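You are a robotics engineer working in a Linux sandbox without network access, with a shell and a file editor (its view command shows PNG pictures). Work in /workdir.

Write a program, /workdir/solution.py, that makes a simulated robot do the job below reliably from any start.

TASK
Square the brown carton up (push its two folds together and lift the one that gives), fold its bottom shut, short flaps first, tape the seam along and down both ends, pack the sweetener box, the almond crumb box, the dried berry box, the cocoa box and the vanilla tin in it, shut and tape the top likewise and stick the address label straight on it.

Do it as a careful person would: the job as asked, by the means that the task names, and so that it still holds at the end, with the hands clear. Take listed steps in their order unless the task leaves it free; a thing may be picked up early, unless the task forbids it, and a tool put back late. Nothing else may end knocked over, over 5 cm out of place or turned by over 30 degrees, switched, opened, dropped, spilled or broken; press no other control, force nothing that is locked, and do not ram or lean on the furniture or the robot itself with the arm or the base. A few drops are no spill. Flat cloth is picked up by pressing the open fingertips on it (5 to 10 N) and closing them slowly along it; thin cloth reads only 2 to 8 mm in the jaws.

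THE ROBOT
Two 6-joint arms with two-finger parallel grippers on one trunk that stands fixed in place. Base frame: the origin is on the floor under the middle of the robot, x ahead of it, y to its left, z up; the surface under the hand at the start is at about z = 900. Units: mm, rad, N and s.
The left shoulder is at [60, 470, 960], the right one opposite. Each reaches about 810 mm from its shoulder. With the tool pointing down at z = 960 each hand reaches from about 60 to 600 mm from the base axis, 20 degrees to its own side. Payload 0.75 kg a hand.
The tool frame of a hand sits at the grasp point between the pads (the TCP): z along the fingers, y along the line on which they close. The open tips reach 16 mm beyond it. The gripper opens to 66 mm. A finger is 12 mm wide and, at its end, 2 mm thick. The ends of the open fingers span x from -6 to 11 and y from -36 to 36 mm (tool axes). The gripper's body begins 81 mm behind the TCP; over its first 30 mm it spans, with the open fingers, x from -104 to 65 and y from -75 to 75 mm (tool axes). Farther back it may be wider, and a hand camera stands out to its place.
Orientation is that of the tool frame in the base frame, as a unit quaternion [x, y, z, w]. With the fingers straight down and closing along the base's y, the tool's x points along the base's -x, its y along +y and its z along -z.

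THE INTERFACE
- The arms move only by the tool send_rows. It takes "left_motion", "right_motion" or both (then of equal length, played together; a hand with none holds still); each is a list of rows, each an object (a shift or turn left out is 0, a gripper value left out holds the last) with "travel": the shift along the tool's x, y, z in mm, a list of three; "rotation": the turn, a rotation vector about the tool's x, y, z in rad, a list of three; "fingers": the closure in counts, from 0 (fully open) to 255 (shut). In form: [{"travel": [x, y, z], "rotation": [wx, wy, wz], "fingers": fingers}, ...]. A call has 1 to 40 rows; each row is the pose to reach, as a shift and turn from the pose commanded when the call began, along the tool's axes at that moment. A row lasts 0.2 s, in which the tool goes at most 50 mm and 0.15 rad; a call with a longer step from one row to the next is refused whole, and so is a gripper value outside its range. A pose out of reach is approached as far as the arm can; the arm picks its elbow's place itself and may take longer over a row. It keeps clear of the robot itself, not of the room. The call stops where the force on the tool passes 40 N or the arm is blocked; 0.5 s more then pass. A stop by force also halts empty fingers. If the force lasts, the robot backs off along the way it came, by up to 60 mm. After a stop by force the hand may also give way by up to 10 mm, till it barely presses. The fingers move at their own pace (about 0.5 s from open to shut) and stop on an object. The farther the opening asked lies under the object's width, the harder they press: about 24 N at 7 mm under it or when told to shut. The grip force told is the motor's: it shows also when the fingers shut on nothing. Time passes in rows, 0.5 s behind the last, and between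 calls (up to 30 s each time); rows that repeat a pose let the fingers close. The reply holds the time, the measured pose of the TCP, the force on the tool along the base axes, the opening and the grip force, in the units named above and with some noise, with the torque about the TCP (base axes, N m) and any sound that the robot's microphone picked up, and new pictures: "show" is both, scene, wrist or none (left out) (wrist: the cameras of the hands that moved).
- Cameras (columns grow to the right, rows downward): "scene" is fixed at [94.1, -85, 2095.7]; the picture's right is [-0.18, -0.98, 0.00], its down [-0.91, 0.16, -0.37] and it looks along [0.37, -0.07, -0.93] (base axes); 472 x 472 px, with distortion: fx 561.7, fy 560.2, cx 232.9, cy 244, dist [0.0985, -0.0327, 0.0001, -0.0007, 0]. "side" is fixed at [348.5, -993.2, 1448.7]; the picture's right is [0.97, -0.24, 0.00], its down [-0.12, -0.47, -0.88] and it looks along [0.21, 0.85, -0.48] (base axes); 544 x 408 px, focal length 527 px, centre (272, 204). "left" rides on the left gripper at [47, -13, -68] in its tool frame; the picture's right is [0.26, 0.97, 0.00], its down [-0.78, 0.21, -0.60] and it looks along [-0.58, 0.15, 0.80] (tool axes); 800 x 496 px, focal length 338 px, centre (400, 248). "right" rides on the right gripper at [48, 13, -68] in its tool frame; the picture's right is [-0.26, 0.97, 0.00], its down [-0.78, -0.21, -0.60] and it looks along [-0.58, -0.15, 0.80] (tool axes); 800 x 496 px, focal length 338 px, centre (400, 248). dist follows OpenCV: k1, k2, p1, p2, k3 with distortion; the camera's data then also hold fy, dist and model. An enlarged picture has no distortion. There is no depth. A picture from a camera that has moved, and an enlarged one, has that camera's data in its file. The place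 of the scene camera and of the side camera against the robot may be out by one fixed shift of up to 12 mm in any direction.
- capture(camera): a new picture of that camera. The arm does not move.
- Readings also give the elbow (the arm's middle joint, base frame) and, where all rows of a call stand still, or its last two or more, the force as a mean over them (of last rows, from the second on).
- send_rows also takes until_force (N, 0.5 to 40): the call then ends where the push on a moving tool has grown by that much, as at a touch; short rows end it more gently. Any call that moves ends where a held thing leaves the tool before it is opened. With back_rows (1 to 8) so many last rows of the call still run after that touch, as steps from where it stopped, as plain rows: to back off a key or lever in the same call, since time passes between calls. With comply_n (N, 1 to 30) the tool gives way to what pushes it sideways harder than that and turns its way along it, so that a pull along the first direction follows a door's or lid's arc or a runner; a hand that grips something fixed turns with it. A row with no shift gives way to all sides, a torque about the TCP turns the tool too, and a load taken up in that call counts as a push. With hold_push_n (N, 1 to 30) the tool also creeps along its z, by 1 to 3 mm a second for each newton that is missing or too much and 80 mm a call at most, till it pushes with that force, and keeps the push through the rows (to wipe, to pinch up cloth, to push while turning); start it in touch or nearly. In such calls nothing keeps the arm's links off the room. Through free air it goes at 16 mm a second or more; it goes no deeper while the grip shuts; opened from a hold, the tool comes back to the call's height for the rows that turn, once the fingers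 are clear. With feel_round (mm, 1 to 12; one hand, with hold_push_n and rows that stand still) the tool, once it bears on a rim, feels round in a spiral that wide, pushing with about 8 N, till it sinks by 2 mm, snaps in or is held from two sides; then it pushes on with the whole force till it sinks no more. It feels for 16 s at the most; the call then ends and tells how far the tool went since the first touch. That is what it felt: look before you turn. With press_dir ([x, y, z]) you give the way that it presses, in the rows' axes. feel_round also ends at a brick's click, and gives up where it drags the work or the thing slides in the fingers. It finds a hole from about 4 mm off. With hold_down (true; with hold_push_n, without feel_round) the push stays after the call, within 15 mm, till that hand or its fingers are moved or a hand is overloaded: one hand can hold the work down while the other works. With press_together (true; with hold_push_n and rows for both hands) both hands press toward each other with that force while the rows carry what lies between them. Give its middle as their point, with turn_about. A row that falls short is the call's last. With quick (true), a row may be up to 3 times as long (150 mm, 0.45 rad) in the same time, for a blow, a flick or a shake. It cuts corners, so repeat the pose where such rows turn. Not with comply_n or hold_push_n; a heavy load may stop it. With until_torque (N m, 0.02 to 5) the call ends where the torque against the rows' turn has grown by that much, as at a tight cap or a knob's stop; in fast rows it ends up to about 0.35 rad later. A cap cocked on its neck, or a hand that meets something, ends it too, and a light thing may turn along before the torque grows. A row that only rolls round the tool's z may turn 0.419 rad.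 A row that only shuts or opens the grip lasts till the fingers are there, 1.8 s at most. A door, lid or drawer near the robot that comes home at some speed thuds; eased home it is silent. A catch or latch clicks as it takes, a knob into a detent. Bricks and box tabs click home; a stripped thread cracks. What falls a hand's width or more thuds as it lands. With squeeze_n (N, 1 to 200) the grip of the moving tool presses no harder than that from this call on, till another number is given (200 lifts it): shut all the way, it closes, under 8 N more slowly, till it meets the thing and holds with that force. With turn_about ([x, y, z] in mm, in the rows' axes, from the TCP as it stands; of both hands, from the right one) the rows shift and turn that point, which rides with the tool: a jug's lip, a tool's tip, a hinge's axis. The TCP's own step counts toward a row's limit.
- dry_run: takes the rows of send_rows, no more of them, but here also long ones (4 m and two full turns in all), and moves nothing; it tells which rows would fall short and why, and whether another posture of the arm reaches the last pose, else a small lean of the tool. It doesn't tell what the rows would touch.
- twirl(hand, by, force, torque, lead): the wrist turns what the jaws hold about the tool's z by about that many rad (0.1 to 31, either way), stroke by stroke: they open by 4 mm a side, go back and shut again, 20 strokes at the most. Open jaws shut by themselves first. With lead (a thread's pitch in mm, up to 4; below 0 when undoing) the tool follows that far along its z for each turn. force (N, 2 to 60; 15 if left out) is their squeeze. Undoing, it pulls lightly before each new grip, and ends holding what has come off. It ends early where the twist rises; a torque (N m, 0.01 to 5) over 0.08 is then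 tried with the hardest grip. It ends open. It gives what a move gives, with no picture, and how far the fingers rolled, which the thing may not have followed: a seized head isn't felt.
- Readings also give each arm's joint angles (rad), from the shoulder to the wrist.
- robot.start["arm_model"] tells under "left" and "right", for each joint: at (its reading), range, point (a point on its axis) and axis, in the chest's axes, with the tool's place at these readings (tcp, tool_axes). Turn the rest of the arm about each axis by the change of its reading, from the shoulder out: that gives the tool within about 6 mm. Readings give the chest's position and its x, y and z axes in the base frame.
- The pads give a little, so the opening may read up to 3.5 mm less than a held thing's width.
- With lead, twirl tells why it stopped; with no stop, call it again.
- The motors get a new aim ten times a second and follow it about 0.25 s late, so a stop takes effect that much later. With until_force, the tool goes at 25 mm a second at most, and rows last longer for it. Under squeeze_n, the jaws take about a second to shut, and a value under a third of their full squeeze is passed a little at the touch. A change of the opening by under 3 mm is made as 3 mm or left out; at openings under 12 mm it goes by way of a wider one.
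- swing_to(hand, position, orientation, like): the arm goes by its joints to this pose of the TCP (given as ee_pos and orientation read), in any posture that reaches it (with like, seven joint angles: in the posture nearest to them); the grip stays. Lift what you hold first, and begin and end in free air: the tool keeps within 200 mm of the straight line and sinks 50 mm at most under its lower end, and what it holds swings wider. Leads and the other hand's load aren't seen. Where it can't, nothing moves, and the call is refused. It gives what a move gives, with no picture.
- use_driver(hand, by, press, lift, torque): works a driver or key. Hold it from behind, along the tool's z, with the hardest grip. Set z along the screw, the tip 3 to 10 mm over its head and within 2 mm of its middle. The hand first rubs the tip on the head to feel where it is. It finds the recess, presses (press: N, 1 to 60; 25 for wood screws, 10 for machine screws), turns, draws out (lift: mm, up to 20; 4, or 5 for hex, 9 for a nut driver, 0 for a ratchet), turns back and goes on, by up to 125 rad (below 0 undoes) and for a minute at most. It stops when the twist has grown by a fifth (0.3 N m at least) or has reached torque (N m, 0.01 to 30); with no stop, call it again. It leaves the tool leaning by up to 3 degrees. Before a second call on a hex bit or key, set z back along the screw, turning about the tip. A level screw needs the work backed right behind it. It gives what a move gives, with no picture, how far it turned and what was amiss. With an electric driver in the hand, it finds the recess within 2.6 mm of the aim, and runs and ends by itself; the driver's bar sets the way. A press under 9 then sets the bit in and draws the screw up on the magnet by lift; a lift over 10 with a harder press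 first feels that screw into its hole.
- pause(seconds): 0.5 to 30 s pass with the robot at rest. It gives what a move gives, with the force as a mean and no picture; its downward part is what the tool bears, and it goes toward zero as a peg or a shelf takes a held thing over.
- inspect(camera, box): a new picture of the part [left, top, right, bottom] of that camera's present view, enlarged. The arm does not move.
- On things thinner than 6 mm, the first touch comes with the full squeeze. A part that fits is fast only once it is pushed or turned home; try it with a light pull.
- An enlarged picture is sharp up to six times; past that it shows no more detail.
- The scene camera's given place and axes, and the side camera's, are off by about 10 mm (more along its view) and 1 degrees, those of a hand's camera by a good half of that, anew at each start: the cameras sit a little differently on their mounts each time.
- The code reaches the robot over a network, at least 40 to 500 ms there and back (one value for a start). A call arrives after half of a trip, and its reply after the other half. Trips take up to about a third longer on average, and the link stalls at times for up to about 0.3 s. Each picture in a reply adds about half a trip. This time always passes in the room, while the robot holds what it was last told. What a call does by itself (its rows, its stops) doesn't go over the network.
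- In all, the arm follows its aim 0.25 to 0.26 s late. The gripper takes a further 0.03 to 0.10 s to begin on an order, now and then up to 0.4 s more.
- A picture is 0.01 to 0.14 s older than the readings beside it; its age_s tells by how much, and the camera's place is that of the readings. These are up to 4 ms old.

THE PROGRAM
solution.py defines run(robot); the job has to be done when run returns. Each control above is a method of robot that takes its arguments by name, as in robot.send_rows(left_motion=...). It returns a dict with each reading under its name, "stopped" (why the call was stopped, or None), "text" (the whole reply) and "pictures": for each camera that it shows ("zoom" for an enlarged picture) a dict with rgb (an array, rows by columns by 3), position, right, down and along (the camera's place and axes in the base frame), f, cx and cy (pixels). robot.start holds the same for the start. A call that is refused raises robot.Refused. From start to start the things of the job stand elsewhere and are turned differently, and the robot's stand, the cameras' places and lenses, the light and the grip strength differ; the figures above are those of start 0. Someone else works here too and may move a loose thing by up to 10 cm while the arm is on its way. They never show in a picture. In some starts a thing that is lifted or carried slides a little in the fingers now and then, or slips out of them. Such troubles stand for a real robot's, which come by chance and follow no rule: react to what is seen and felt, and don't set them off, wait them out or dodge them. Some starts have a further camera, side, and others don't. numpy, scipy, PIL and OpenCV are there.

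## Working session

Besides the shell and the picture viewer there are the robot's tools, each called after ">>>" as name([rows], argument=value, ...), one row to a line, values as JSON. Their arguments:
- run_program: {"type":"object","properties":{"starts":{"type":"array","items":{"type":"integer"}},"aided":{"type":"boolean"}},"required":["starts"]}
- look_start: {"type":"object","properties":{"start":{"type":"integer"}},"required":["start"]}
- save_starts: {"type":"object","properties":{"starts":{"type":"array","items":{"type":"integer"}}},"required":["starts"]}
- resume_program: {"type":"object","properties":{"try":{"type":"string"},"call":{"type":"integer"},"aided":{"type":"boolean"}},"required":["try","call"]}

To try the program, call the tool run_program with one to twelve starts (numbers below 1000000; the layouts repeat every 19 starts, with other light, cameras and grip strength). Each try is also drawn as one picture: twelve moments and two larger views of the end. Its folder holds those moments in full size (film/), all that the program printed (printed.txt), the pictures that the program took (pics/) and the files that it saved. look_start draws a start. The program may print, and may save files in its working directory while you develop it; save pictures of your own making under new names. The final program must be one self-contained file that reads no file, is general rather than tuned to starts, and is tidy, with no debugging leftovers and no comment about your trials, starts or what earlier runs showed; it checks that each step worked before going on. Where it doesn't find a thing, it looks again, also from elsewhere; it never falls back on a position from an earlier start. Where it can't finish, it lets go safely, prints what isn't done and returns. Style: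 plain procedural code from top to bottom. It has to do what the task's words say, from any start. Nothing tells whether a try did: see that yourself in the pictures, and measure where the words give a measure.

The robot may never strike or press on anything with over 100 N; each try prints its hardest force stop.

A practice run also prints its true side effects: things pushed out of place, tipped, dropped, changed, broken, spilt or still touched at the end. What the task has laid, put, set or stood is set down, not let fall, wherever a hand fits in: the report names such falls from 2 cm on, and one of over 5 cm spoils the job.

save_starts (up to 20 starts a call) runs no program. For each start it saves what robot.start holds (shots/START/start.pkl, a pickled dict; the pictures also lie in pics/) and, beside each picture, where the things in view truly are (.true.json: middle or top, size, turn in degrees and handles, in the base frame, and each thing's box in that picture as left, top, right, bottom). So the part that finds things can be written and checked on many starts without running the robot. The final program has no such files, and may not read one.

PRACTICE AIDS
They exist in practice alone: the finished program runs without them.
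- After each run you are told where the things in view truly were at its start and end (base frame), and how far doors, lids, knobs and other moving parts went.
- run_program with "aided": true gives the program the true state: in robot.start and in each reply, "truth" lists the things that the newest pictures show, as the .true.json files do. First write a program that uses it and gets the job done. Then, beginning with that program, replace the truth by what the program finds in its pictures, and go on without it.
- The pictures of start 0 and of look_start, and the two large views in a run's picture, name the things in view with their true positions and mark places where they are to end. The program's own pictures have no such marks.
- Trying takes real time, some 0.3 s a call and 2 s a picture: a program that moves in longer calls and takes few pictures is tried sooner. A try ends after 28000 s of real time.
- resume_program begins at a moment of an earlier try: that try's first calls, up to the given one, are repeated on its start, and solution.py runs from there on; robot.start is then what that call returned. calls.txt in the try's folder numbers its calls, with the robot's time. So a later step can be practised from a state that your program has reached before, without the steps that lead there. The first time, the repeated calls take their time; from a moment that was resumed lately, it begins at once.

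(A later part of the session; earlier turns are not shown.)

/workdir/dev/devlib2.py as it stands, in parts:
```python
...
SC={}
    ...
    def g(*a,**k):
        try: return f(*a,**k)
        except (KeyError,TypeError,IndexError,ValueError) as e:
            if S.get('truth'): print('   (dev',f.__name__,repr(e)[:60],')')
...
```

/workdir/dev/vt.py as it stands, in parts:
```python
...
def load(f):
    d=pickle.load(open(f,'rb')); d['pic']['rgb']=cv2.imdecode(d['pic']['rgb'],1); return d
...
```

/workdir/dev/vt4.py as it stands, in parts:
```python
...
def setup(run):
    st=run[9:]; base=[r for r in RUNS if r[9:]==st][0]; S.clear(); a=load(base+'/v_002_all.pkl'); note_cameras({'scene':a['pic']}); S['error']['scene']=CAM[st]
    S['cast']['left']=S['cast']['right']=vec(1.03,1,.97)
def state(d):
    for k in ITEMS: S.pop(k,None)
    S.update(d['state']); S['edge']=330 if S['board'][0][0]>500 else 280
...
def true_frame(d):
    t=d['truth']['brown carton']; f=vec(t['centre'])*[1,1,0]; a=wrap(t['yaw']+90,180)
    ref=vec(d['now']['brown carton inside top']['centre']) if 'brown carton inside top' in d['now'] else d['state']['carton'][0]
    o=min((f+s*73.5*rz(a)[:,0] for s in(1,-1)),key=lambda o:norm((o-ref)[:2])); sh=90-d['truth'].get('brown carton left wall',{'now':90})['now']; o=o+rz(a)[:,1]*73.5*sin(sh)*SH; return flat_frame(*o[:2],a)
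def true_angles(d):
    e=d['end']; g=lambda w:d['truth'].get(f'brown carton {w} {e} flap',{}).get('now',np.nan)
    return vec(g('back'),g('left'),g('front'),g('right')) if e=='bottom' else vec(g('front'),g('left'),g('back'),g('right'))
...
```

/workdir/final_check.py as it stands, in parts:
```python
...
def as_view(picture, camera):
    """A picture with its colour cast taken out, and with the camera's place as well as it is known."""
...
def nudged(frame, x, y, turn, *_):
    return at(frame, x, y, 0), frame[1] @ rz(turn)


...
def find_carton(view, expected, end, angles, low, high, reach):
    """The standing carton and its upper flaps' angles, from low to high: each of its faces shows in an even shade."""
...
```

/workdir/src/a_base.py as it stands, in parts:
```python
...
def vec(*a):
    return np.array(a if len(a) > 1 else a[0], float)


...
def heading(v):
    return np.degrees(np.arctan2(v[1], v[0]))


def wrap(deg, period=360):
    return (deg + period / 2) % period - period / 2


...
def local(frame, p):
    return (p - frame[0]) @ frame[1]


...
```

```bash
cd /workdir; cat src/g_label.py src/z_run.py dev/devlib2.py; cat dev/lg.sh
```

```text
# ---------------------------------------------------------------- the label

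def peel_label():
    """Pinches the label's free end with the left hand and draws it off its feeder."""
    def before(label, back, rise):
        return at(label, 15 - LABEL[0] / 2 - back, 0, rise), label[1] @ aim(0, 25, 90), 30

    label = see_label()
    swing(left=before(label, 60, 110))
    for _ in range(3):
        move(speed=20, left=before(label, 45, 20))
        expected, label = label, see_label()
        if norm(label[0] - expected[0]) < 12:
            break
        move(left=[before(expected, 60, 80), before(label, 60, 80)])
    move(speed=12, left=before(label, 26, 8))
    settle('left')
    move(speed=6, left=before(label, 0, 0))
    settle('left')
    jaws('left', 0)
    move(speed=7, left=before(label, 50, 5)[:2])
    move(speed=12, left=before(label, 100, 65)[:2])
    rep('left', 'peeled'); tell('address')  #D
    move(left=shifted('left', 60 * UP))


def laying_label(frame, along, height, dip, opening=0):
    """The left hand with the label's end, over the lid."""
    return at(frame, 0, LABEL[0] / 2 - 5 + along, LID['top'] + height), frame[1] @ aim(-90, dip, 90), opening


def fetch_label():
    """Holds the label over the lid; gives the carton's frame, turned and shifted by how the label sits in the hand."""
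    for _ in range(3):
        carton = see_carton('top', 90, 90)
        peel_label()
        swing(speed=30, left=laying_label(carton, 20, 130, 15))
        move(speed=15, left=laying_label(carton, 0, 85, 15))
        settle('left')
        end = where('left')[0] + 15 * carton[1][:, 1], carton[1] @ rz(-90)
        seen = find_held_label(look(at(carton, 0, 0, 130), 160), end)
        print('   held label', SC['held label'], SC['numbers'], seen and (local(end, seen[0]), heading(seen[1][:, 0]) - heading(end[1][:, 0]))); tell('address', 'over'); cart()  #D
        if seen and norm(seen[0] - end[0]) < 40:
            turn = rz(np.clip(wrap(heading(end[1][:, 0]) - heading(seen[1][:, 0])), -12, 12))
            tips = at(carton, -local(end, seen[0])[1] / 2, LABEL[0] / 2 - 5, 0)
            return tips - (LABEL[0] / 2 - 5) * (turn @ carton[1])[:, 1], turn @ carton[1]
        move(left=laying_label(carton, 20, 130, 15))
        park('left')
    raise Failed('the label could not be peeled off')


def stick_label():
    """Lays the label along the lid, pins it with the right hand while the left lets go, and smooths it."""
    frame, carton = fetch_label(), S['carton']

    def on_label(across, along, height, force=0):
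        return at(carton, across, along, LID['top'] + height), carton[1] @ aim(40, 62), 0, -force * UP

    move(speed=7, left=[laying_label(frame, *way) for way in ((-13, 50, 15), (-5, 25, 22), (0, 4, 24))])
    rep('left', 'laid'); tell('address')  #D
    swing(right=on_label(0, 0, 90))
    move(speed=15, right=on_label(0, 0, 14))
    move(speed=6, right=[on_label(0, 0, 2), on_label(0, 0, 2, 7)])
    move(left=laying_label(frame, 0, 9, 24, 11))
    move(speed=4, left=laying_label(frame, 35, 9, 24, 11))
    tell('address', 'out')  #D
    move(speed=15, left=laying_label(frame, 80, 70, 24, 11))
    park('left')
    for across, along in ((0, 52), (24, 52), (24, -36), (-24, -36), (-24, 52)):
        move(speed=14, right=[(where('right')[0] + 8 * UP, goal('right')[1]), on_label(across, along, 10)])
        move(speed=6, right=[on_label(across, along, 2), on_label(across, along, 2, 6)])
    move(speed=15, right=[(where('right')[0] + up * UP, goal('right')[1]) for up in (0, 90)])
    tell('address', 'stuck'); cart()  #D
    park('right')
    lid, straight = at(carton, 0, 0, LID['top']), heading(carton[1][:, 1])
    label = find('label', lambda *a: find_label(*a, lid[2], straight + np.arange(-30, 31, 3)), lid, 160, 50)
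    require(abs(wrap(heading(label[1][:, 0]) - straight, 180)) < 10, 'the label is askew')


# ---------------------------------------------------------------- the job

STEPS = [('find the things', calibrate),
         ('square the carton up', square_up),
         ('fold the bottom shut', fold_bottom),
         ('tape the bottom', lambda: tape('bottom')),
         ('turn the carton over', open_top),
         *((f'pack the {name}', lambda name=name: pack(name)) for name in ITEMS),
         ('fold the top shut', fold_top),
         ('tape the top', lambda: tape('top')),
         ('stick the label on', stick_label)]


def let_go(hand):
    """Sets down what a hand carries, and takes the hand away."""
    restart_arm(hand)
    if S[hand]['weight']:
        lower_until_stopped(hand, 400, 12)
        S[hand].update(EMPTY)
    if norm(goal(hand)[0] - PARK[hand][0]) > 40:
        jaws(hand, width(hand) + 20)
        lift_off(hand, 130)
        park(hand)


def run(robot):
    S.update(robot=robot, read=dict(robot.start), heard=[])
    note_cameras(robot.start['pictures'])
    for hand in SHOULDER:
        restart_arm(hand)
    dev_begin(robot)  #D
    for k, (what, step) in enumerate(STEPS):
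        if k < S.get('step', 0): continue  #D
        try:
            step()
            S['step'] = k + 1; ckpt(what.replace(' ', '_'))  #D
            if k == UNTIL: return  #D
        except (Failed, robot.Refused) as trouble:
            dev_failed(what, trouble)  #D
            print(f'Stopped: {trouble}. Not done:', ', '.join(what for what, _ in STEPS[k:]))
            break
    else:
        print('The carton is packed, taped and labelled.')
    for hand in SHOULDER:
        try:
            let_go(hand)
        except (Failed, robot.Refused) as trouble:
            print(f'The {hand} hand stays where it is: {trouble}.')
# ---- development aids
import pickle, builtins, time, os, traceback
from PIL import Image
np.set_printoptions(precision=1, suppress=True, linewidth=200)
SC={}
def safe(f):
    def g(*a,**k):
        try: return f(*a,**k)
        except (KeyError,TypeError,IndexError,ValueError) as e:
            if S.get('truth'): print('   (dev',f.__name__,repr(e)[:60],')')
    return g
def T(name): return S['truth'].get(name) or S['truth'].get('brown carton '+name)
def dev_score(n,s,**k): SC[n]=round(float(s),2); SC.update(k); SC['last']=SC[n]
def dev_note(r):
    S['now']={t['name']:t for t in r.get('truth',[])} if 'truth' in r else S.get('now',{})
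    S.setdefault('truth',{}).update(S['now'])
    if r.get('stopped'): print('  STOP',S['calls'],r['stopped'])
    if r.get('heard'): print('  HEARD',S['calls'],r['heard'])
    if 'short' in r.get('text','').split('truth')[0]: print('  SHORT',S['calls'],[l for l in r['text'].split('\n') if 'short' in l][:2])
def dev_reach(h,p,R,q,q0):
    global Q_LOW,Q_HIGH
    a,b=Q_LOW,Q_HIGH; Q_LOW,Q_HIGH=a-9,b+9; print('  REACH',h,p,R[:,2]*100,round(stretch(h,p,R)),'from',q0,'to',inverse(h,p,within_reach(h,p,R))); Q_LOW,Q_HIGH=a,b
def dev_path(paths): pass
def dev_state(): return {k:v for k,v in S.items() if k not in('robot','carton view','read')}
def ckpt(name):
    pickle.dump(dev_state(),open(f'ck_{name}.pkl','wb')); print('CKPT',name,S['calls'],'t',S['read'].get('t'),'cpu %.0f'%time.process_time(),time.strftime('%H:%M:%S'))
def dev_save(pic,cam):
    p=dict(pic); p['rgb']=cv2.imencode('.png',p['rgb'])[1]; who=[f.name for f in traceback.extract_stack()[:-2] if f.name not in('find','other_views','<genexpr>')][-1]
    pickle.dump(dict(pic=p,cam=cam,state=dev_state(),read={k:v for k,v in S['read'].items() if k[:4] in('left','righ')}),open(f"v_{S['calls']:04d}_{who}.pkl",'wb'))
def rep(h,tag=''):
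    e=np.degrees(rotvec(where(h)[1]@goal(h)[1].T))
    print(S['calls'],tag,h[0],where(h)[0].round(),'lag',lag(h),'rot %.1f'%norm(e),'F',vec(S['read'][h+'_wrist_force']).astype(int),'w',width(h))
@safe
def cart(tag=''):
    o=['']
    for n,t in S.get('now',{}).items():
        if n=='brown carton': o[0]=f"C{vec(t['centre']).astype(int)} y{t['yaw']:.0f} t{t['tilt']}"
        elif n.startswith('brown carton') and 'now' in t and abs(t['now'])>=1.5:
            w=n.split(); o.append(w[2][0].upper()+w[3][0]+f"={t['now']:.0f}")
    if S.get('now'): print('   ',S['calls'],tag,' '.join(o[:1]+sorted(o[1:])))
def tell(word,tag=''):
    for n,t in S.get('now',{}).items():
        if word in n: print('   ',tag,n,t['centre'],t.get('yaw'),t.get('tilt'))
def true_frame():
    t=T('brown carton'); f=vec(t['centre'])*[1,1,0]; a=wrap(t['yaw']+90,180)
    ref=vec(S['now']['brown carton inside top']['centre']) if 'brown carton inside top' in S['now'] else S['carton'][0]
    o=min((f+s*73.5*rz(a)[:,0] for s in(1,-1)),key=lambda o:norm((o-ref)[:2])); sh=90-S['truth'].get('brown carton left wall',{'now':90})['now']
    return flat_frame(*(o-rz(a)[:,1]*73.5*sin(sh))[:2],a)
@safe
def rel(h,tag=''):
    print('   ',tag,h[0],'in carton',local(true_frame() if S['truth'] else S['carton'],where(h)[0]),'lag',lag(h)@S['carton'][1],'F',(vec(S['read'][h+'_wrist_force'])@S['carton'][1]).astype(int))
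def dev_gun_true():
    t=T('red tape gun'); c,h=vec(t['centre']),vec(t['handles'][0])
    G=where('right')[1]@GRIP.T; want=unit(c-h); have=unit(G@vec(93.5,18.5,0))
    G=rot(np.cross(have,want))@G
    if abs(G[2,1])>.4: G=rot(want*(G[2,2]-cos(t['tilt']))/(np.cross(G[:,2],want)[2]))@G
    return c,G
@safe
def dev_roller(step=None):
    if S.get('dry'): return
    o=''
    if 'red tape gun' in S['now']:
        c,G=dev_gun_true(); f=true_frame(); o='true %s yaw %.0f'%(local(f,c+G@ROLLER).round(),wrap(heading(-G[:,2])-heading(f[1][:,0])))
        o+=' lean %.0f moved %s %.0f'%(np.degrees(np.arctan2(*((G[:,0]@f[1])[1:]*(1,-1)))),local(S['carton'],f[0])[:2].round(),wrap(heading(f[1][:,0])-heading(S['carton'][1][:,0])))
    print('  ',S['calls'],[round(float(a)) if np.ndim(a)==0 else vec(a).round().astype(int).tolist() for a in step],'lag',(lag('right')@S['carton'][1]).round(),o,'w',width('right'))
@safe
def dev_found(what,f):
    o=''; name={'flat carton':'brown carton','carton':'brown carton','label':'address label','tape gun':'red tape gun','held gun':'red tape gun'}.get(what,what); t=S['truth'].get(name)
    if t and what=='held gun':
        g=dev_gun_true(); o='err %s rot %s'%(((at(f,*ROLLER)-at(g,*ROLLER))@S['carton'][1]).round(),(np.degrees(rotvec(f[1]@g[1].T))@S['carton'][1]).round())
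    elif t:
        g=flat_frame(*t['centre'][:2],wrap(t['yaw']+90*(what!='tape gun'),180))
        if what=='flat carton': g=nudged(g,0,105-FLAT_HALF,0)
        if what=='carton': g=true_frame()
        e=(local(g,f[0])[:2].round().astype(int),wrap(heading(f[1][:,0])-heading(g[1][:,0]),180)*('tin' not in what)); o='err %s %.1f'%e+' BAD'*int(norm(e[0])>8 or abs(e[1])>5)
    if what=='carton':
        o+=' flaps %s shear %.0f'%(f[2].round().astype(int),SC['numbers'][3])
        if t:
            e=S['end']; g=lambda w:S['truth'].get(f'brown carton {w} {e} flap',{}).get('now',np.nan); a=(vec(g('back'),g('left'),g('front'),g('right')) if e=='bottom' else vec(g('front'),g('left'),g('back'),g('right')))
            o+=' true %s'%a.round()+' BADFLAP'*int(np.nanmax(np.abs(a-f[2])[::2])>10)
    if what=='held gun': o+=' %s'%SC['numbers']
    print('   SEE',S['calls'],what,SC.get('last'),f[0][:2].round().astype(int),'%.0f'%heading(f[1][:,0]),o)
def dev_show(end):
    if 'side' in S['fixed']: look(at(S['carton'],0,0,LID[end]-30),150,'side')
def dev_failed(what,trouble):
    print('FAILED',what,trouble,[f.name for f in traceback.extract_tb(trouble.__traceback__)][1:])
    if S.get('dry'): raise trouble
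    c=S['carton'][0] if 'carton' in S else vec(450,-200,900)
    for cam in S['fixed']: look(c+100*UP,300,cam)
def dev_begin(robot):
    S.update(calls=0); dev_note(robot.start)
    if S.get('dry'): return
    f=open('log.txt','w')
    def p(*a,**k):
        builtins.print(*a,file=f,flush=True)
        if str(a[0]).strip().startswith(('FAILED','STOP','!','The carton','Taping')): builtins.print(*a)
    globals()['print']=p
    print('host',os.uname()[1],os.cpu_count())
#!/bin/bash
# lg.sh run [from-pattern [to-pattern]]
f=$(ls -d /workdir/runs/$1*/log.txt | head -1)
sed -n "/${2:-.}/,/${3:-NOSUCH}/p" $f | sed -E "s/ (${X:-Lb|Rb|Lw|Rw|Bt|Ft|Lt|Rt})=[-0-9]+//g; s/np.float64//g; s/  +/ /g; s/\[ /[/g; s/\. / /g; s/\.\]/]/g" | cut -c1-170
```

```bash
cd /workdir; cat src/c1_pictures.py src/c2_finding.py
```

```text
# ---------------------------------------------------------------- pictures

# Ranges of hue (degrees), saturation and brightness.
COLOURS = {'card': ((24, 46), (.2, 1), (.09, 2)),
           'wood': ((24, 44), (.2, .66), (.25, 2)),
           'tape': ((22, 44), (.66, 1), (.1, 2)),
           'red': ((-14, 9), (.4, 1), (.12, 2)),
           'white': ((-120, 240), (0, .17), (.55, 2)),
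           'pale': ((-120, 240), (0, .24), (.45, 2)),
           'dark': ((-120, 240), (0, .3), (0, .4)),
           'sweetener box': ((155, 192), (.25, 1), (.2, 2)),
           'almond crumb box': ((39.5, 58), (.5, 1), (.35, 2)),
           'dried berry box': ((-28, 2), (.25, 1), (.3, 2)),
           'cocoa box': ((2, 25), (.25, 1), (.12, .62)),
           'vanilla tin': ((-120, 240), (0, .2), (.5, 2))}
CORNERS = vec(list(itertools.product((-1, 1), repeat=3)))
EDGES = vec([np.roll((t, a, b), k) for k in range(3) for a in (-1, 1) for b in (-1, 1)
             for t in np.linspace(-.88, .88, 8)])
EDGE_AXES = np.repeat(np.eye(3), 32, 0)


def note_cameras(pictures):
    """Keeps each camera's colour cast, and what the fixed cameras take in."""
    S.update(cast={}, fixed={}, error={name: np.zeros(9 if name in SHOULDER else 6) for name in (*SHOULDER, *pictures)})
    for camera, picture in pictures.items():
        rgb = cv2.blur(picture['rgb'], (3, 3)).reshape(-1, 3).astype(float)
        grey = rgb[(rgb.min(1) > .75 * rgb.max(1)) & (rgb.max(1) < 250)].sum(0) + 1
        S['cast'][camera] = grey / grey.mean()
        if camera not in SHOULDER:
            S['fixed'][camera] = {**pinhole(picture), 'size': picture['rgb'].shape[1::-1]}


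def pinhole(picture):
    return {'eye': vec(picture['position']), 'axes': vec(picture['right'], picture['down'], picture['along']).T,
            'f': picture['f'], 'centre': vec(picture['cx'], picture['cy'])}


def corrected(view, error):
    return {**view, 'eye': view['eye'] + error[:3], 'axes': rot(np.radians(error[3:])) @ view['axes']}


def as_view(picture, camera):
    """A picture with its colour cast taken out, and with the camera's place as well as it is known."""
    rgb = cv2.GaussianBlur(np.float32(picture['rgb'] / 255 / S['cast'][camera]), (0, 0), 0.8)
    hue, saturation, brightness = cv2.split(cv2.cvtColor(rgb, cv2.COLOR_RGB2HSV))
    view = {**pinhole(picture), 'rgb': rgb, 'hsv': ((hue + 120) % 360 - 120, saturation, brightness)}
    if camera in SHOULDER:
        (read_p, read_R, _), (p, R) = as_read(camera), where(camera)
        return {**view, 'eye': p + R @ read_R.T @ (view['eye'] - read_p), 'axes': R @ read_R.T @ view['axes']}
    return corrected(view, S['error'][camera])


def pixels(view, points):
    d = (points - view['eye']) @ view['axes']
    return d[..., :2] / np.maximum(d[..., 2:], 5) * view['f'] + view['centre']


def look(centre=None, radius=0, camera='scene'):
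    """A fixed camera's enlarged picture of the place round a point, or of all that it takes in."""
    view = corrected(S['fixed'][camera], S['error'][camera])
    box = vec(0, 0, *view['size'])
    if centre is not None:
        half = min(radius * view['f'] / norm(centre - view['eye']), *box[2:] / 2)
        middle = np.clip(pixels(view, centre), half, box[2:] - half)
        box = np.concatenate([middle - half, middle + half])
    reply = note(S['robot'].inspect(camera=camera, box=[int(b) for b in box]))
    dev_save(reply['pictures']['zoom'], camera)  #D
    return as_view(reply['pictures']['zoom'], camera)


def look_by_hand(hand):
    picture = note(S['robot'].capture(camera=hand))['pictures'][hand]
    dev_save(picture, hand)  #D
    return as_view(picture, hand)


def colour(view, name):
    """How much each pixel is of that colour, from 0 to 1."""
    share = 1
    for image, (low, high), soft, limits in zip(view['hsv'], COLOURS[name], (4, .07, .06), ((-120, 240), (0, 1), (0, 2))):
        inside = np.minimum(image - low + 99 * (low == limits[0]), high - image + 99 * (high == limits[1]))
        share = np.minimum(share, np.clip(inside / soft + .5, 0, 1))
    return np.float32(share)


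def corners(thing):
    centre, axes, half = thing
    return centre + (CORNERS * half) @ axes.T


def cylinder(frame, centre, radius, low, high):
    return vec([at(frame, centre[0] + radius * cos(a), centre[1] + radius * sin(a), z)
                for a in range(0, 360, 15) for z in (low, high)])


def paint(view, solids, image=None, value=1):
    """Draws the outlines of convex solids, each given by its corners, filled."""
    image = np.zeros(view['rgb'].shape[:2], np.uint8) if image is None else image
    for points in solids:
        if ((points - view['eye']) @ view['axes'][:, 2]).mean() > 20:
            cv2.fillConvexPoly(image, cv2.convexHull(np.int32(pixels(view, points) * 16)), value, shift=4)
    return image


def from_above(view, image, centre, reach, step):
    """An image as it shows on the level plane round a point: rows go with y, columns with x."""
    offsets = np.arange(-reach, reach + step / 2, step)
    grid = np.dstack([*np.meshgrid(offsets, offsets), np.zeros((len(offsets),) * 2)]) + centre
    return cv2.remap(image, np.float32(pixels(view, grid)), None, cv2.INTER_LINEAR, borderValue=.4), grid


def match(view, image, outlines, centre, reach, turns):
    """Where within reach, and how turned, flat outlines stand out most in an image; and by how much, up to 1."""
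    size = max(np.abs(outline).max() for outline in outlines)
    step = max(size / 45, (reach + size) / 200)
    band, half = int(size / 5 / step) + 2, int(1.7 * size / step) + 3
    plane, grid = from_above(view, image, centre, reach + half * step, step)
    found = []
    for turn in turns:
        inside = np.zeros((2 * half + 1,) * 2, np.uint8)
        for outline in outlines:
            points = (outline @ rz(turn)[:2, :2].T / step + half) * 16
            cv2.fillConvexPoly(inside, cv2.convexHull(np.int32(points)), 1, shift=4)
        round_it = cv2.dilate(inside, cv2.getStructuringElement(cv2.MORPH_ELLIPSE, (2 * band + 1,) * 2)) - inside
        score = cv2.matchTemplate(plane, np.float32(inside / inside.sum() - round_it / round_it.sum()), cv2.TM_CCORR)
        _, best, _, (column, line) = cv2.minMaxLoc(score)
        found.append((best, (grid[line + half, column + half], rz(turn))))
    return max(found, key=lambda f: f[0])[::-1]


def rectangle(length, breadth, *_):
    return CORNERS[::2, :2] * (length, breadth) / 2


def covering(view, image, solids):
    """How many square mm more of the solids' outline lie on an image's ones than on its zeros."""
    mask = paint(view, solids)
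    return (2 * cv2.mean(image, mask)[0] - 1) * cv2.countNonZero(mask) * (norm(solids[0][0] - view['eye']) / view['f'])**2


def standing_out(view, image, solids):
    """By how much an image is higher within the solids' outline than round it."""
    mask = paint(view, solids)
    band = cv2.dilate(mask, np.ones((21, 21))) - cv2.dilate(mask, np.ones((5, 5)))
    return cv2.mean(image, mask)[0] - cv2.mean(image, band)[0]


def edge_map(view, faint=.012):
    """How plain an edge each pixel lies on, as a tensor that gives this for every direction."""
    du, dv = (cv2.Sobel(view['rgb'], cv2.CV_32F, *order) / 8 for order in ((1, 0), (0, 1)))
    tensor = cv2.GaussianBlur(np.dstack([(a * b).mean(2) for a, b in ((du, du), (du, dv), (dv, dv))]), (0, 0), .8)
    return cv2.GaussianBlur(tensor / (tensor[..., :1] + tensor[..., 2:] + faint**2), (0, 0), 1.3)


def edge_support(view, edges, blocks):
    """How many mm more of the blocks' visible edges lie on edges of the picture than beside them."""
    centres, axes, halves = (vec([b[k] for b in blocks]) for k in range(3))
    points = (centres[:, None] + (EDGES * halves[:, None]) @ axes.transpose(0, 2, 1)).reshape(-1, 3)
    runs = ((EDGE_AXES * halves[:, None]) @ axes.transpose(0, 2, 1)).reshape(-1, 3)
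    lengths = norm(runs, axis=1) / 4
    points, runs, lengths = points[lengths > 1], runs[lengths > 1], lengths[lengths > 1]
    start, ray = (points - centres[:, None]) @ axes, (view['eye'] - points) @ axes + 1e-9
    middle, spread = -start / ray, (halves[:, None] - .3) / np.abs(ray)
    hidden = (np.maximum((middle - spread).max(2), 0) < (middle + spread).min(2)).any(0)
    uv = pixels(view, points[~hidden])
    du, dv = (pixels(view, (points + runs / 50)[~hidden]) - uv).T + 1e-9
    uu, cross, vv = cv2.remap(edges, np.float32(uv[None]), None, cv2.INTER_LINEAR)[0].T
    across = (uu * dv**2 - 2 * cross * du * dv + vv * du**2) / (du**2 + dv**2)
    return (across - .3 * (uu + vv - across) - .25) @ lengths[~hidden]


def best_fit(merit, start, spans, shares=(1, .5, .3, .15, .08, .04)):
    """The numbers of the highest merit, from searching each in turn within ever smaller spans."""
    best = vec(start)
    top = merit(best)
    for share, k in itertools.product(shares, np.flatnonzero(spans)):
        steps = np.linspace(-1, 1, 16 if share > .4 else 6)
        for trial in best + np.outer(steps * share * spans[k], np.eye(len(best))[k]):
            value = merit(trial)
            if value > top:
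                best, top = trial, value
    return best


def nudged(frame, x, y, turn, *_):
    return at(frame, x, y, 0), frame[1] @ rz(turn)

# ---------------------------------------------------------------- finding things in a picture
# Each of these looks within reach of a point, and gives the thing's frame or None.

def fit_block(view, image, frame, size, spans, edge_weight=2):
    """The frame, near the given one, on which a block of that size stands."""
    edges = edge_map(view)

    def merit(numbers):
        thing = standing(nudged(frame, *numbers), size)
        return covering(view, image, [corners(thing)]) + edge_weight * edge_support(view, edges, [thing])

    return nudged(frame, *best_fit(merit, (0, 0, 0), spans, (1, .4, .2, .1)))


def find_flat(view, centre, reach):
    image = colour(view, 'wood')
    if 'board' in S:
        paint(view, [corners(standing(S['board'], BOARD))], image, .5)
    (origin, axes), score = match(view, image, [rectangle(*FLAT)], level(centre, TABLE + FLAT[2]), reach, range(-48, 49, 3))
    dev_score('flat', score)  #D
    if score > .6:
        return fit_block(view, image, (level(origin, TABLE), axes), FLAT, (8, 8, 3))


def find_board(view, centre, reach):
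    image = np.maximum(colour(view, 'wood'), .6 - .6 * colour(view, 'dark'))
    if 'flat' in S:
        paint(view, [corners(standing(S['flat'], FLAT + (30, 30, 0)))], image, .2)
    if 'carton' in S:
        paint(view, map(corners, carton_blocks(S['carton'], S['end'], S['flaps'])), image, .3)
    (origin, axes), score = match(view, image, [rectangle(*BOARD)], level(centre, TABLE + BOARD[2]), reach, range(-42, 43, 3))
    dev_score('board', score)  #D
    if score > .35:
        return fit_block(view, image, (level(origin, TABLE), axes), BOARD, (8, 8, 3))


def find_counter_edge(view, centre):
    """The x at which the dark counter begins."""
    plane, grid = from_above(view, colour(view, 'dark'), level(centre, TABLE), 500, 2)
    lines = np.abs(grid[:, 0, 1] - centre[1]) < 450
    steps = cv2.blur(plane, (7, 1))[lines]
    rise = np.clip(steps[:, 8:] - steps[:, :-8], -.2, 1).mean(0)
    x = grid[0, 4:-4, 0]
    return x[np.argmax(np.where((x > 150) & (x < centre[0] - 100), rise, -1))]


def ground_at(point):
    return TABLE + BOARD[2] * (np.abs(local(S['board'], point)[:2]) < BOARD[:2] / 2).all()


def filled(image):
    """An image of ones and zeros with the holes in its patches of ones filled."""
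    outlines = cv2.findContours(cv2.morphologyEx(np.uint8(image > .5), cv2.MORPH_OPEN, np.ones((3, 3))),
                                cv2.RETR_EXTERNAL, cv2.CHAIN_APPROX_SIMPLE)[0]
    return cv2.drawContours(np.float32(image), outlines, -1, 1, cv2.FILLED)


def on_counter(view, image, value=0):
    """An image with the floor in front of the counter painted over."""
    lines, columns = np.indices(image.shape)
    normal = np.cross(vec(S['edge'] - 10, 0, TABLE) - view['eye'], Y) @ view['axes']
    side = normal[0] * (columns - view['centre'][0]) + normal[1] * (lines - view['centre'][1]) + normal[2] * view['f']
    return np.float32(np.where(side > 0, image, value))


def box_image(view, name, centre):
    """The patches of a box's colour that aren't too large for it, with its white field and the glare on it."""
    length = int(ITEMS[name][0][0] * view['f'] / norm(centre - view['eye']))
    own = on_counter(view, cv2.morphologyEx(colour(view, name), cv2.MORPH_OPEN, np.ones((3, 3))))
    _, patches, sizes, _ = cv2.connectedComponentsWithStats(np.uint8(own > .3))
    own *= (sizes[:, 2:4].max(1) < 2.5 * length)[patches]
    image = np.maximum(own, .8 * np.minimum(colour(view, 'pale'), cv2.dilate(own, np.ones((length * 4 // 5,) * 2))))
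    return np.maximum(image, .8 * cv2.morphologyEx(image, cv2.MORPH_CLOSE, np.ones((length // 6,) * 2)))


def find_box(name, view, centre, reach):
    size, image = ITEMS[name][0], box_image(view, name, centre)
    top = level(centre, TABLE + size[2] + BOARD[2] / 2)
    origin = match(view, image, [rectangle(size[1], size[1])], top, reach, [0])[0][0]
    frame = level(origin, ground_at(origin)), np.eye(3)

    def merit(numbers):
        return covering(view, image, [corners(standing(nudged(frame, *numbers), size))])

    fits = [best_fit(merit, (0, 0, turn), (size[0] / 2, size[0] / 2, 30), (.9, .4, .2)) for turn in (-60, 0, 60)]
    frame = fit_block(view, image, nudged(frame, *max(fits, key=merit)), size, (6, 6, 8))
    score = standing_out(view, image, [corners(standing(frame, size))])
    dev_score(name, score)  #D
    if score > .55:
        return level(frame[0], ground_at(frame[0])), frame[1]


def find_tin(name, view, centre, reach):
    size, image = ITEMS[name][0], on_counter(view, colour(view, name), .3)
    paint(view, [corners(thing) for thing in surroundings(name)[3:]], image, .3)
    disc = cylinder((np.zeros(3), np.eye(3)), (0, 0), size[0] / 2, 0, 0)[:, :2]
    (origin, axes), score = match(view, image, [disc], level(centre, TABLE + size[2] + BOARD[2] / 2), reach, [0])
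    dev_score(name, score)  #D
    if score > .6:
        frame = level(origin, ground_at(origin)), axes
        return nudged(frame, *best_fit(
            lambda numbers: covering(view, image, [cylinder(nudged(frame, *numbers), (0, 0), size[0] / 2, 28, size[2])]),
            (0, 0, 0), (12, 12, 0)))


def find_item(name, view, centre, reach):
    return (find_tin if name.endswith('tin') else find_box)(name, view, centre, reach)


def find_label(view, centre, reach, height=TABLE + LABEL_HEIGHT, turns=range(-45, 46, 3)):
    image = cv2.morphologyEx(colour(view, 'white'), cv2.MORPH_CLOSE, np.ones((7, 7)))
    frame, score = match(view, image, [rectangle(*LABEL)], level(centre, height), reach, turns)
    dev_score('label', score)  #D
    if score > .55:
        return fit_block(view, image, frame, (*LABEL, 1), (5, 5, 3), 1)


def gun_solids(gun):
    """The tape gun's roll, the red hub in it and the red handle."""
    bar = [at(gun, x, HANDLE[1] + 12 * cos(a), 17 * sin(a)) for x in (-153, -30) for a in range(0, 360, 30)]
    return cylinder(gun, ROLL, ROLL_RADIUS, -24, 24), cylinder(gun, ROLL, 37, 25, 25), vec(bar)


def find_gun(view, centre, reach):
    red = on_counter(view, colour(view, 'red'), .3)
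    both = np.maximum(colour(view, 'tape'), red)
    outlines = [solid[:, :2] for solid in gun_solids((np.zeros(3), np.eye(3)))[1:]]
    (origin, axes), score = match(view, red, outlines, level(centre, TABLE + GUN_HEIGHT + 18), reach, range(-60, 61, 4))
    frame = level(origin, TABLE + GUN_HEIGHT), axes

    def merit(numbers):
        solids = gun_solids(nudged(frame, *numbers))
        return covering(view, both, solids[:1]) / 2 + covering(view, red, solids[1:])

    dev_score('gun', score)  #D
    if score > .5:
        return nudged(frame, *best_fit(merit, (0, 0, 0), (10, 10, 6)))


def behind_hand(view, hand):
    """One half where a hand hides the scene, as that tells nothing either way."""
    p, R = where(hand)
    points = p + hand_points(hand, width(hand) + 10)[:, :3] @ R.T
    return paint(view, np.split(points, (36, 72))) * colour(view, 'dark') / 2


def find_held_gun(view, gun):
    """The frame of the gun, which may sit turned and shifted between the fingers."""
    red = np.maximum(colour(view, 'red'), behind_hand(view, 'right'))
    tape = np.max([colour(view, 'tape'), .6 * colour(view, 'card'), np.minimum(red, .5)], 0)

    def sitting(numbers):
        axes = gun[1] @ rot(np.radians(numbers[:3]))
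        return at(gun, *(HANDLE + (numbers[3], 0, numbers[4]))) - axes @ HANDLE, axes

    def band(frame):
        return np.vstack([gun_solids(frame)[0], cylinder(frame, ROLLER, ROLLER_RADIUS, -24, 24)])

    def merit(numbers):
        frame = sitting(numbers)
        plate = covering(view, tape, [band(frame)[::2]]) if local(frame, view['eye'])[2] < -24 else 0
        return (covering(view, tape, [band(frame)]) - plate + covering(view, red, gun_solids(frame)[2:])
                - 25 * norm(numbers / (2, 8, 4, 2, 4))**2)

    numbers = best_fit(merit, np.zeros(5), (5, 20, 14, 6, 12), (1, 1, .5, .5, .3, .3, .2, .2, .1))
    score = cv2.mean(tape, paint(view, [band(sitting(numbers))]))[0]
    dev_score('held', score, numbers=numbers, solids=[band(sitting(numbers)), gun_solids(sitting(numbers))[2]])  #D
    if score > .35:
        return sitting(numbers)


def find_held_label(view, grip):
    """The frame of the label's held end, from which it hangs along the x axis."""
    image = cv2.morphologyEx(colour(view, 'white'), cv2.MORPH_CLOSE, np.ones((11, 11)))
    image, edges = np.maximum(image, behind_hand(view, 'left')), edge_map({**view, 'rgb': cv2.merge([image] * 3)})

    def sheet(numbers):
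        middle, axes = nudged((at(grip, *ry(35)[:, 0] * LABEL[0] / 2), grip[1]), *numbers)
        return block(middle, axes @ ry(numbers[3]) @ rx(numbers[4]), (*LABEL, .8))

    def merit(numbers):
        return covering(view, image, [corners(sheet(numbers))]) + 3 * edge_support(view, edges, [sheet(numbers)]) - numbers[4]**2

    numbers = best_fit(merit, (0, 0, 0, 35, 0), (20, 25, 16, 25, 8), (1, 1, .5, .3, .3, .15, .15, .08))
    middle, axes, half = sheet(numbers)
    score = standing_out(view, image, [corners(sheet(numbers))])
    dev_score('held label', score, numbers=numbers, solids=[corners(sheet(numbers))])  #D
    if score > .55:
        return middle - half[0] * axes[:, 0], grip[1] @ rot(rotvec(grip[1].T @ axes) * UP)


def find_item_ahead(name, view, frame):
    """An item just ahead of the open fingers, in that hand's picture."""
    def solid(numbers):
        moved = nudged(frame, *numbers)
        return [cylinder(moved, (0, 0), size[0] / 2, 30, size[2]) if size[0] == size[1] else corners(standing(moved, size))]

    size, own = ITEMS[name][0], cv2.morphologyEx(np.uint8(colour(view, name) > .3), cv2.MORPH_OPEN, np.ones((3, 3)))
    count, patches = cv2.connectedComponents(own)
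    within = np.bincount(patches[paint(view, solid((0, 0, 0))) > 0], minlength=count) / np.bincount(patches.ravel())
    points = cv2.findNonZero(own * (within > .35)[patches])
    if points is None:
        return None
    image = cv2.fillConvexPoly(np.zeros(own.shape, np.float32), cv2.convexHull(points), 1)
    numbers = best_fit(lambda n: covering(view, image, solid(n)), (0, 0, 0), (20, 25, 20 * (size[0] > size[1])), (1, .4, .2, .1))
    score = standing_out(view, image, solid(numbers))
    dev_score('ahead', score, numbers=numbers, solids=solid(numbers))  #D
    if score > .6:
        return nudged(frame, *numbers)


def bare_places(view, carton, end):
    """Where along the seam no tape is seen."""
    image = np.maximum(colour(view, 'tape'), colour(view, 'pale'))

    def taped(across, along):
        return cv2.mean(image, paint(view, [corners(standing(carton, (8, 10, 1), across, along, LID[end]))]))[0] > .45

    return [along for along in SEAM if not (taped(-7, along) and taped(7, along))]


def find_carton(view, expected, end, angles, low, high, reach):
    """The standing carton and its upper flaps' angles, from low to high: each of its faces shows in an even shade."""
    card = colour(view, 'card')
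    edges = edge_map(view) * cv2.dilate(card, np.ones((7, 7)))[..., None]
    small = {**view, 'f': view['f'] / 3, 'centre': view['centre'] / 3}
    shade = (card * (.2 + view['hsv'][2]))[::3, ::3]
    ground = paint(small, [corners(surroundings()[2])], np.zeros(shade.shape, np.uint8), 10)
    paint(small, map(corners, surroundings()[3:]), ground, 11)
    weight = (norm(expected[0] - view['eye']) / small['f'])**2 / np.percentile(shade, 95)**2

    def blocks(numbers):
        return carton_blocks(nudged(expected, *numbers), end, numbers[4:], numbers[3])

    def faces(numbers):
        parts, image = blocks(numbers), ground.copy()
        paint(small, [np.vstack([corners(wall)[::2] for wall in parts[:4]])], image, 9)
        for k in np.argsort([norm(view['eye'] - part[0]) - 2 * part[0][2] for part in parts])[::-1]:
            paint(small, [corners(parts[k])], image, int(k) + 1)
        return image.ravel()

    def evenness(numbers):
        image = faces(numbers)
        sums, sizes = np.bincount(image, shade.ravel())[1:], np.bincount(image)[1:]
        beyond = np.abs(numbers[4:] - np.clip(numbers[4:], low, high)).sum()
        return weight * sums @ (sums / (sizes + 9)) - 2 * (np.abs(numbers[4:] - angles).sum() + numbers[3]**2 + 99 * beyond)

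    def merit(numbers):
        return evenness(numbers) + 3 * edge_support(view, edges, blocks(numbers))

    def with_best_flaps(numbers, flaps):
        for k in flaps:
            flap = np.eye(8)[4 + k]
            numbers = max((numbers + flap * (angle - numbers) for angle in np.arange(low[k], high[k] + 1, 6)), key=merit)
            numbers = best_fit(merit, numbers, 4 * flap, (.4,))
        return numbers

    numbers = best_fit(evenness, (0, 0, 0, 0, *angles), (reach, reach, 30, 0, 0, 0, 0, 0), (1, .5, .2))
    numbers = best_fit(evenness, numbers, (8, 8, 6, 6, 30, 30, 30, 30), (.4, .4))
    numbers = best_fit(merit, numbers, (0, 8, 4, 6, 0, 10, 0, 10), (.4, .4))
    for axis, most in ((0, 36), (1, 12), (0, 8)):
        way = np.append(rz(numbers[2])[:2, axis], np.zeros(6))
        numbers = max((with_best_flaps(numbers + shift * way, (axis, axis + 2)) for shift in range(-most, most + 1, 4)), key=merit)
        numbers = best_fit(merit, numbers, (4, 4, 5, 5, 10, 10, 10, 10), (1, .4, .2))
    image, seen = faces(numbers), card[::3, ::3].ravel()
    band = cv2.dilate(np.uint8((image > 0) & (image < 10)).reshape(shade.shape), np.ones((9, 9))).ravel() & (image == 0)
    score = seen[(image > 0) & (image < 9)].mean() - seen[band > 0].mean()
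    dev_score('carton', score, numbers=numbers, blocks=blocks(numbers), merit=merit, evenness=evenness)  #D
    if score > .6:
        return *nudged(expected, *numbers), numbers[4:]


def find_fingertips(view, hand):
    """The point, at their height, at which the shut fingertips show over a light ground."""
    (tips, R), (_, saturation, brightness) = where(hand), view['hsv']
    ground = np.percentile(brightness, 75)
    image = filled((saturation < .26) & (brightness < .9 * ground) | (brightness < .3 * ground))

    def fingers(frame, margin=0):
        return frame[0] + vec([(x * (6 + .34 * back + margin), y * (2 + .36 * back + margin), -back)
                               for back in (-margin, 36) for x in (-1, 1) for y in (-1, 1)]) @ (frame[1] @ R).T

    def merit(numbers):
        return 2 * covering(view, image, [fingers(nudged(rough, *numbers))]) - covering(view, image, [fingers(nudged(rough, *numbers), 7)])

    rays = fingers((tips, np.eye(3))) - view['eye']
    outline = view['eye'] + rays * (tips[2] - view['eye'][2]) / rays[:, 2:] - tips
    rough, score = match(view, image, [outline[:, :2]], tips, 65, range(-8, 9, 4))
    dev_score('tip', score, outline=rough[0] + outline @ rough[1].T)  #D
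    if score > .42:
        return nudged(rough, *best_fit(merit, (0, 0, 0), (5, 5, 6), (1, .4, .3, .2, .1)))[0]
```

```bash
cd /workdir; cat dev/vt.py dev/vt4.py; cat dev/build.py
```

```text
"offline vision bench: loads the sources and the saved pictures"
import sys,os,glob,pickle,time,re,numpy as np,cv2
os.chdir('/workdir'); np.set_printoptions(precision=1,suppress=True,linewidth=200)
for f in ['src/a_base.py','src/b_world.py','src/c1_pictures.py','src/c2_finding.py']: exec(compile(open(f).read(),f,'exec'))
SC={}
def dev_score(n,s,**k): SC[n]=s; SC.update(k)
def load(f):
    d=pickle.load(open(f,'rb')); d['pic']['rgb']=cv2.imdecode(d['pic']['rgb'],1); return d
def where(h): return S['hands'][h]
def as_read(h): return (*S['hands'][h],None)
def tframe(t,z,turn=90,period=180): return flat_frame(*t['centre'][:2],wrap(t['yaw']+turn,period),z)
def err(f,g,period=180): return '-none-' if f is None else '%3.0f %3.0f %4.1f'%(*(f[0]-g[0])[:2],wrap(heading(f[1][:,0])-heading(g[1][:,0]),period))
def draw(view,solids,name,blocks=()):
    im=np.uint8(np.clip(view['rgb']*255,0,255))[...,::-1].copy()
    for p in solids: cv2.polylines(im,[cv2.convexHull(np.int32(np.clip(pixels(view,p),-9e3,9e3)))],True,(0,255,0),1)
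    cv2.putText(im,name,(3,14),0,.5,(0,255,255),1); return im
def montage(ims,cols,w=400,out='pics/m.png'):
    ims=[cv2.resize(i,(w,w*i.shape[0]//i.shape[1]),interpolation=cv2.INTER_AREA) for i in ims]; h=max(i.shape[0] for i in ims)
    M=np.zeros((h*-(-len(ims)//cols),w*cols,3),np.uint8)
    for k,i in enumerate(ims): M[k//cols*h:k//cols*h+i.shape[0],k%cols*w:k%cols*w+w]=i
    cv2.imwrite(out,M)
def fit_camera(sights):
    "sights: (view, seen point, read point)"
    def res(e): return np.concatenate([*((pixels(corrected(v,e),p)-pixels(v,q))*norm(p-v['eye'])/v['f']/3 for v,q,p in sights),e/(10,10,14,1,1,1)])
    r=least_squares(res,np.zeros(6),loss='soft_l1',f_scale=1.5); return r.x,r.fun[:-6].reshape(-1,2)*3
def begin(run):
    S.clear(); a=load(run+'/v_002_all.pkl'); note_cameras({'scene':a['pic']}); S['cast']['left']=S['cast']['right']=vec(1.03,1,.97); sights=[]; sc=[]
    for f in sorted(glob.glob(run+'/v_*_tip.pkl')):
        d=load(f); S['hands']=d['hands']; v=as_view(d['pic'],'scene'); q=find_fingertips(v,d['hand']); sc.append(SC['tip'])
        if q is not None: sights.append((v,q,where(d['hand'])[0]))
    S['camera_error'],r=fit_camera(sights); return a,r,sc
RUNS=sorted(os.path.dirname(f) for f in glob.glob('runs/*/v_002_all.pkl'))
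exec(open('/workdir/dev/vt.py').read())
CAM=pickle.load(open('dev/cam_cal.pkl','rb'))
def setup(run):
    st=run[9:]; base=[r for r in RUNS if r[9:]==st][0]; S.clear(); a=load(base+'/v_002_all.pkl'); note_cameras({'scene':a['pic']}); S['error']['scene']=CAM[st]
    S['cast']['left']=S['cast']['right']=vec(1.03,1,.97)
def state(d):
    for k in ITEMS: S.pop(k,None)
    S.update(d['state']); S['edge']=330 if S['board'][0][0]>500 else 280
SH=float(os.environ.get('SH',-1))
def true_frame(d):
    t=d['truth']['brown carton']; f=vec(t['centre'])*[1,1,0]; a=wrap(t['yaw']+90,180)
    ref=vec(d['now']['brown carton inside top']['centre']) if 'brown carton inside top' in d['now'] else d['state']['carton'][0]
    o=min((f+s*73.5*rz(a)[:,0] for s in(1,-1)),key=lambda o:norm((o-ref)[:2])); sh=90-d['truth'].get('brown carton left wall',{'now':90})['now']; o=o+rz(a)[:,1]*73.5*sin(sh)*SH; return flat_frame(*o[:2],a)
def true_angles(d):
    e=d['end']; g=lambda w:d['truth'].get(f'brown carton {w} {e} flap',{}).get('now',np.nan)
    return vec(g('back'),g('left'),g('front'),g('right')) if e=='bottom' else vec(g('front'),g('left'),g('back'),g('right'))
if __name__=='__main__' and len(sys.argv)>1:
    ims=[]; bad=[]; E=[]
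    for run in sorted(r for a in sys.argv[1:] for r in glob.glob('runs/'+a+'*')):
        fs=sorted(glob.glob(run+'/v_*_carton.pkl'))
        if not fs: continue
        setup(run)
        for f in fs:
            if f[5:] .startswith(('063_start1/','063_start6','066','067','068','069','070','072','084','077','073')): continue
            d=load(f); state(d); v=as_view(d['pic'],'scene'); t=true_frame(d); ta=true_angles(d); a=d['angles'] or (90,90); t0=time.time()
            if d['end']=='top' and d['truth']['brown carton']['centre'][2]>965: continue
            if d['end']=='bottom' and a[1]==0 and a[0]==90: a=(90,52)
            r=find_carton(v,d['state']['carton'],d['end'],vec(a[1],a[0],a[1],a[0]),60); n=SC['numbers']; g=nudged(d['state']['carton'],*n)
            e=local(t,g[0]); y=wrap(heading(g[1][:,0])-heading(t[1][:,0])); da=n[4:]-ta; E.append((*e[:2],y,*da,SC['carton']))
            im=draw(v,[corners(b) for b in SC['blocks']],f[5:8]+f[14:23]+' %.2f'%SC['carton'])
            if r is None or norm(e[:2])>7 or abs(y)>4 or np.nanmax(np.abs(da[::2]))>12:
                x0=local(d['state']['carton'],t[0]); tn=vec(*x0[:2],wrap(heading(t[1][:,0])-heading(d['state']['carton'][1][:,0])),n[3],*ta); tn=best_fit(SC['merit'],tn,(3,3,1,3,4,4,4,4),(.4,.3,.15))
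                ev=SC['evenness']; me=SC['merit']; print('   even found-true %.0f edge %.0f'%(ev(n)-ev(tn),(me(n)-ev(n)-me(tn)+ev(tn))/EDGEW),end=' ')
                bad.append(im); print(f[5:],d['end'],a,'%.2f'%SC['carton'],'pos',e[:2].round(),'yaw %.1f sh %.1f'%(y,n[3]),'true',ta.round(),'seen',n[4:].round(),'%.1fs'%(time.time()-t0))
    E=vec(E); print(len(E),'median',np.nanmedian(E,0),'mad',np.nanmedian(np.abs(E-np.nanmedian(E,0)),0),'bad',len(bad))
    if bad: montage(bad[:18],6,310,'pics/m%s.png'%sys.argv[1])
#!/usr/bin/env python3
"build.py final | dev [UNTIL [extra.py ...]] -> solution.py"
import sys,glob,re
s='\n\n\n'.join(open(f).read().strip() for f in sorted(glob.glob('/workdir/src/*.py')))+'\n'
if sys.argv[1]=='final':
    s=''.join(l for l in s.splitlines(True) if not l.rstrip().endswith('#D')); out=sys.argv[2] if len(sys.argv)>2 else 'solution.py'
else:
    s+=open('/workdir/dev/devlib2.py').read()+'\nUNTIL=%s\n'%(sys.argv[2] if len(sys.argv)>2 else None)+''.join(open('/workdir/dev/'+f).read() for f in sys.argv[3:]); out='solution.py'
open('/workdir/'+out,'w').write(s)
```

```bash
cd /workdir; cat > dev/vt6.py <<'E'
import sys
args=sys.argv[1:]; sys.argv=sys.argv[:1]
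exec(open('/workdir/dev/vt4.py').read())
n=0
for run in sorted(r for a in args for r in glob.glob('runs/'+a+'*')):
    fs=sorted(glob.glob(run+'/v_*_carton.pkl'))
    if not fs: continue
    setup(run)
    for f in fs:
        if f[5:] .startswith(('063_start1/','063_start6','066','067','068','069','070','072','084','077','073')): continue
        d=load(f); state(d); v=as_view(d['pic'],'scene'); t=true_frame(d); ta=true_angles(d); a=d['angles'] or (90,90); t0=time.time()
        if d['end']=='top' and d['truth']['brown carton']['centre'][2]>965: continue
        if d['end']=='bottom' and a[1]==0 and a[0]==90: a=(90,52)
        angles=vec(a[1],a[0],a[1],a[0]); low, high = angles + np.outer((-1, 1), (24, 36) * 2) * (angles[::2].min() < 85)
        r=find_carton(v,d['state']['carton'],d['end'],angles,low,np.minimum(high,93),60); nn=SC['numbers']; g=nudged(d['state']['carton'],*nn)
        e=local(t,g[0]); y=wrap(heading(g[1][:,0])-heading(t[1][:,0]))
        print(f[5:8],f[14:26],d['end'],a,'%.2f'%SC['carton'],e[:2].round(),'%.1f'%y,ta.round(),nn[4:].round(),'%.1fs'%(time.time()-t0))
E
ls runs/*/v_*_carton.pkl | cut -d/ -f2 | uniq -c | tr '\n' ' '; (timeout 100 python3 dev/vt6.py 08 | tail -25)
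```

```text
      8 063_start0       5 063_start1       8 063_start10       8 063_start6       8 064_start0       7 064_start1       8 064_start10       7 064_start15       5 064_start6       6 065_start0       6 065_start10       6 065_start15       6 065_start6       6 065_start7       1 066_start15       2 067_start15       2 068_start15       2 069_start15       1 070_start15       3 071_start15       5 072_start15       6 073_start15       1 077_start15      14 080_start19      14 080_start25       7 080_start26       9 080_start27       9 080_start29      10 080_start33       2 081_start19       2 082_start19      11 083_start19       5 084_start19      16 085_start19      13 086_start19 
```

```bash
cd /workdir; (timeout 60 python3 -u dev/vt6.py 086 > /tmp/a.txt 2>&1 &  timeout 60 python3 -u dev/vt6.py 080_start25 > /tmp/b.txt 2>&1; wait); cat /tmp/a.txt /tmp/b.txt
```

```text
086 19/v_596_car top (0, -35) 0.92 [-1. -0.] -0.3 [-43.  -2. -32.   0.] [-42.  -3. -35.   2.] 2.6s
086 19/v_610_car top (0, -35) 0.94 [-0. -1.] 0.0 [-43.  24. -32.   0.] [-43.  24. -34.   2.] 2.6s
086 19/v_624_car top (25, -35) 0.93 [-0. -1.] -0.0 [-43.  24. -32.  23.] [-43.  23. -33.  19.] 2.5s
086 19/v_641_car top (70, -35) 0.95 [0. 1.] 0.5 [-43.  63. -32.  76.] [-41.  67. -35.  77.] 2.6s
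086 19/v_654_car top (90, 52) 0.64 [59.  2.] -0.8 [-43.  78. -32.  76.] [68. 77. 28. 77.] 2.5s
086 19/v_668_car top (90, 52) 0.56 [-37.  -2.] -1.1 [ 35.  88. -33.  91.] [29. 75. 30. 93.] 2.5s
086 19/v_669_car top (90, 52) 0.55 [-35.  -1.] -2.6 [ 35.  88. -33.  91.] [28. 84. 28. 93.] 2.5s
086 19/v_679_car top (90, 52) 0.97 [-1.  0.] 0.0 [35. 88. 52. 89.] [34. 79. 52. 93.] 2.5s
086 19/v_680_car top (90, 52) 0.96 [-1.  0.] -0.2 [35. 88. 52. 89.] [34. 83. 53. 93.] 2.4s
086 19/v_690_car top (90, 52) 0.97 [-1.  0.] -0.6 [52. 89. 52. 89.] [53. 83. 52. 93.] 2.3s
086 19/v_691_car top (90, 53) 0.97 [-2.  1.] -0.4 [52. 89. 52. 89.] [53. 83. 52. 92.] 2.3s
086 19/v_769_car top (90, 90) 0.97 [-2.  0.] -0.4 [90. 90. 90. 90.] [90. 90. 90. 90.] 1.6s
086 19/v_774_car top (90, 90) 0.97 [-2.  0.] -0.4 [90. 90. 90. 90.] [90. 90. 90. 90.] 1.7s
080 25/v_086_car bottom (0, 0) 0.91 [ 3. -1.] 0.7 [-1. -1.  1.  0.] [ 2. -1.  1.  1.] 2.5s
080 25/v_097_car bottom (0, 0) 0.95 [ 4. -2.] 0.6 [-1. 25.  1.  0.] [ 1. 24. -1.  2.] 2.6s
080 25/v_111_car bottom (25, 0) 0.95 [ 2. -1.] -0.2 [-3. 25. -0. 26.] [-3. 25. -0. 25.] 2.5s
080 25/v_129_car bottom (70, 0) 0.95 [3. 0.] 0.4 [-5. 53. -1. 90.] [-4. 55. -2. 93.] 2.5s
080 25/v_143_car bottom (90, 52) 0.57 [ 9. -0.] 3.6 [-5. 93. -1. 90.] [28. 55. 28. 93.] 2.4s
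080 25/v_153_car bottom (90, 52) 0.88 [ 3. -1.] -0.3 [ 2. 91. 52. 90.] [28. 61. 50. 93.] 2.5s
080 25/v_163_car bottom (90, 53) 0.96 [ 2. -0.] 0.4 [52. 91. 52. 90.] [55. 61. 51. 93.] 2.5s
080 25/v_171_car bottom (90, 53) 0.95 [ 2. -1.] -0.5 [52. 91. 52. 90.] [55. 78. 50. 93.] 2.6s
080 25/v_296_car bottom (90, 90) 0.96 [ 2. -2.] -0.6 [90. 91. 90. 90.] [90. 90. 90. 90.] 1.9s
080 25/v_301_car bottom (90, 90) 0.96 [ 2. -2.] -0.6 [90. 91. 90. 90.] [90. 90. 90. 90.] 1.7s
```

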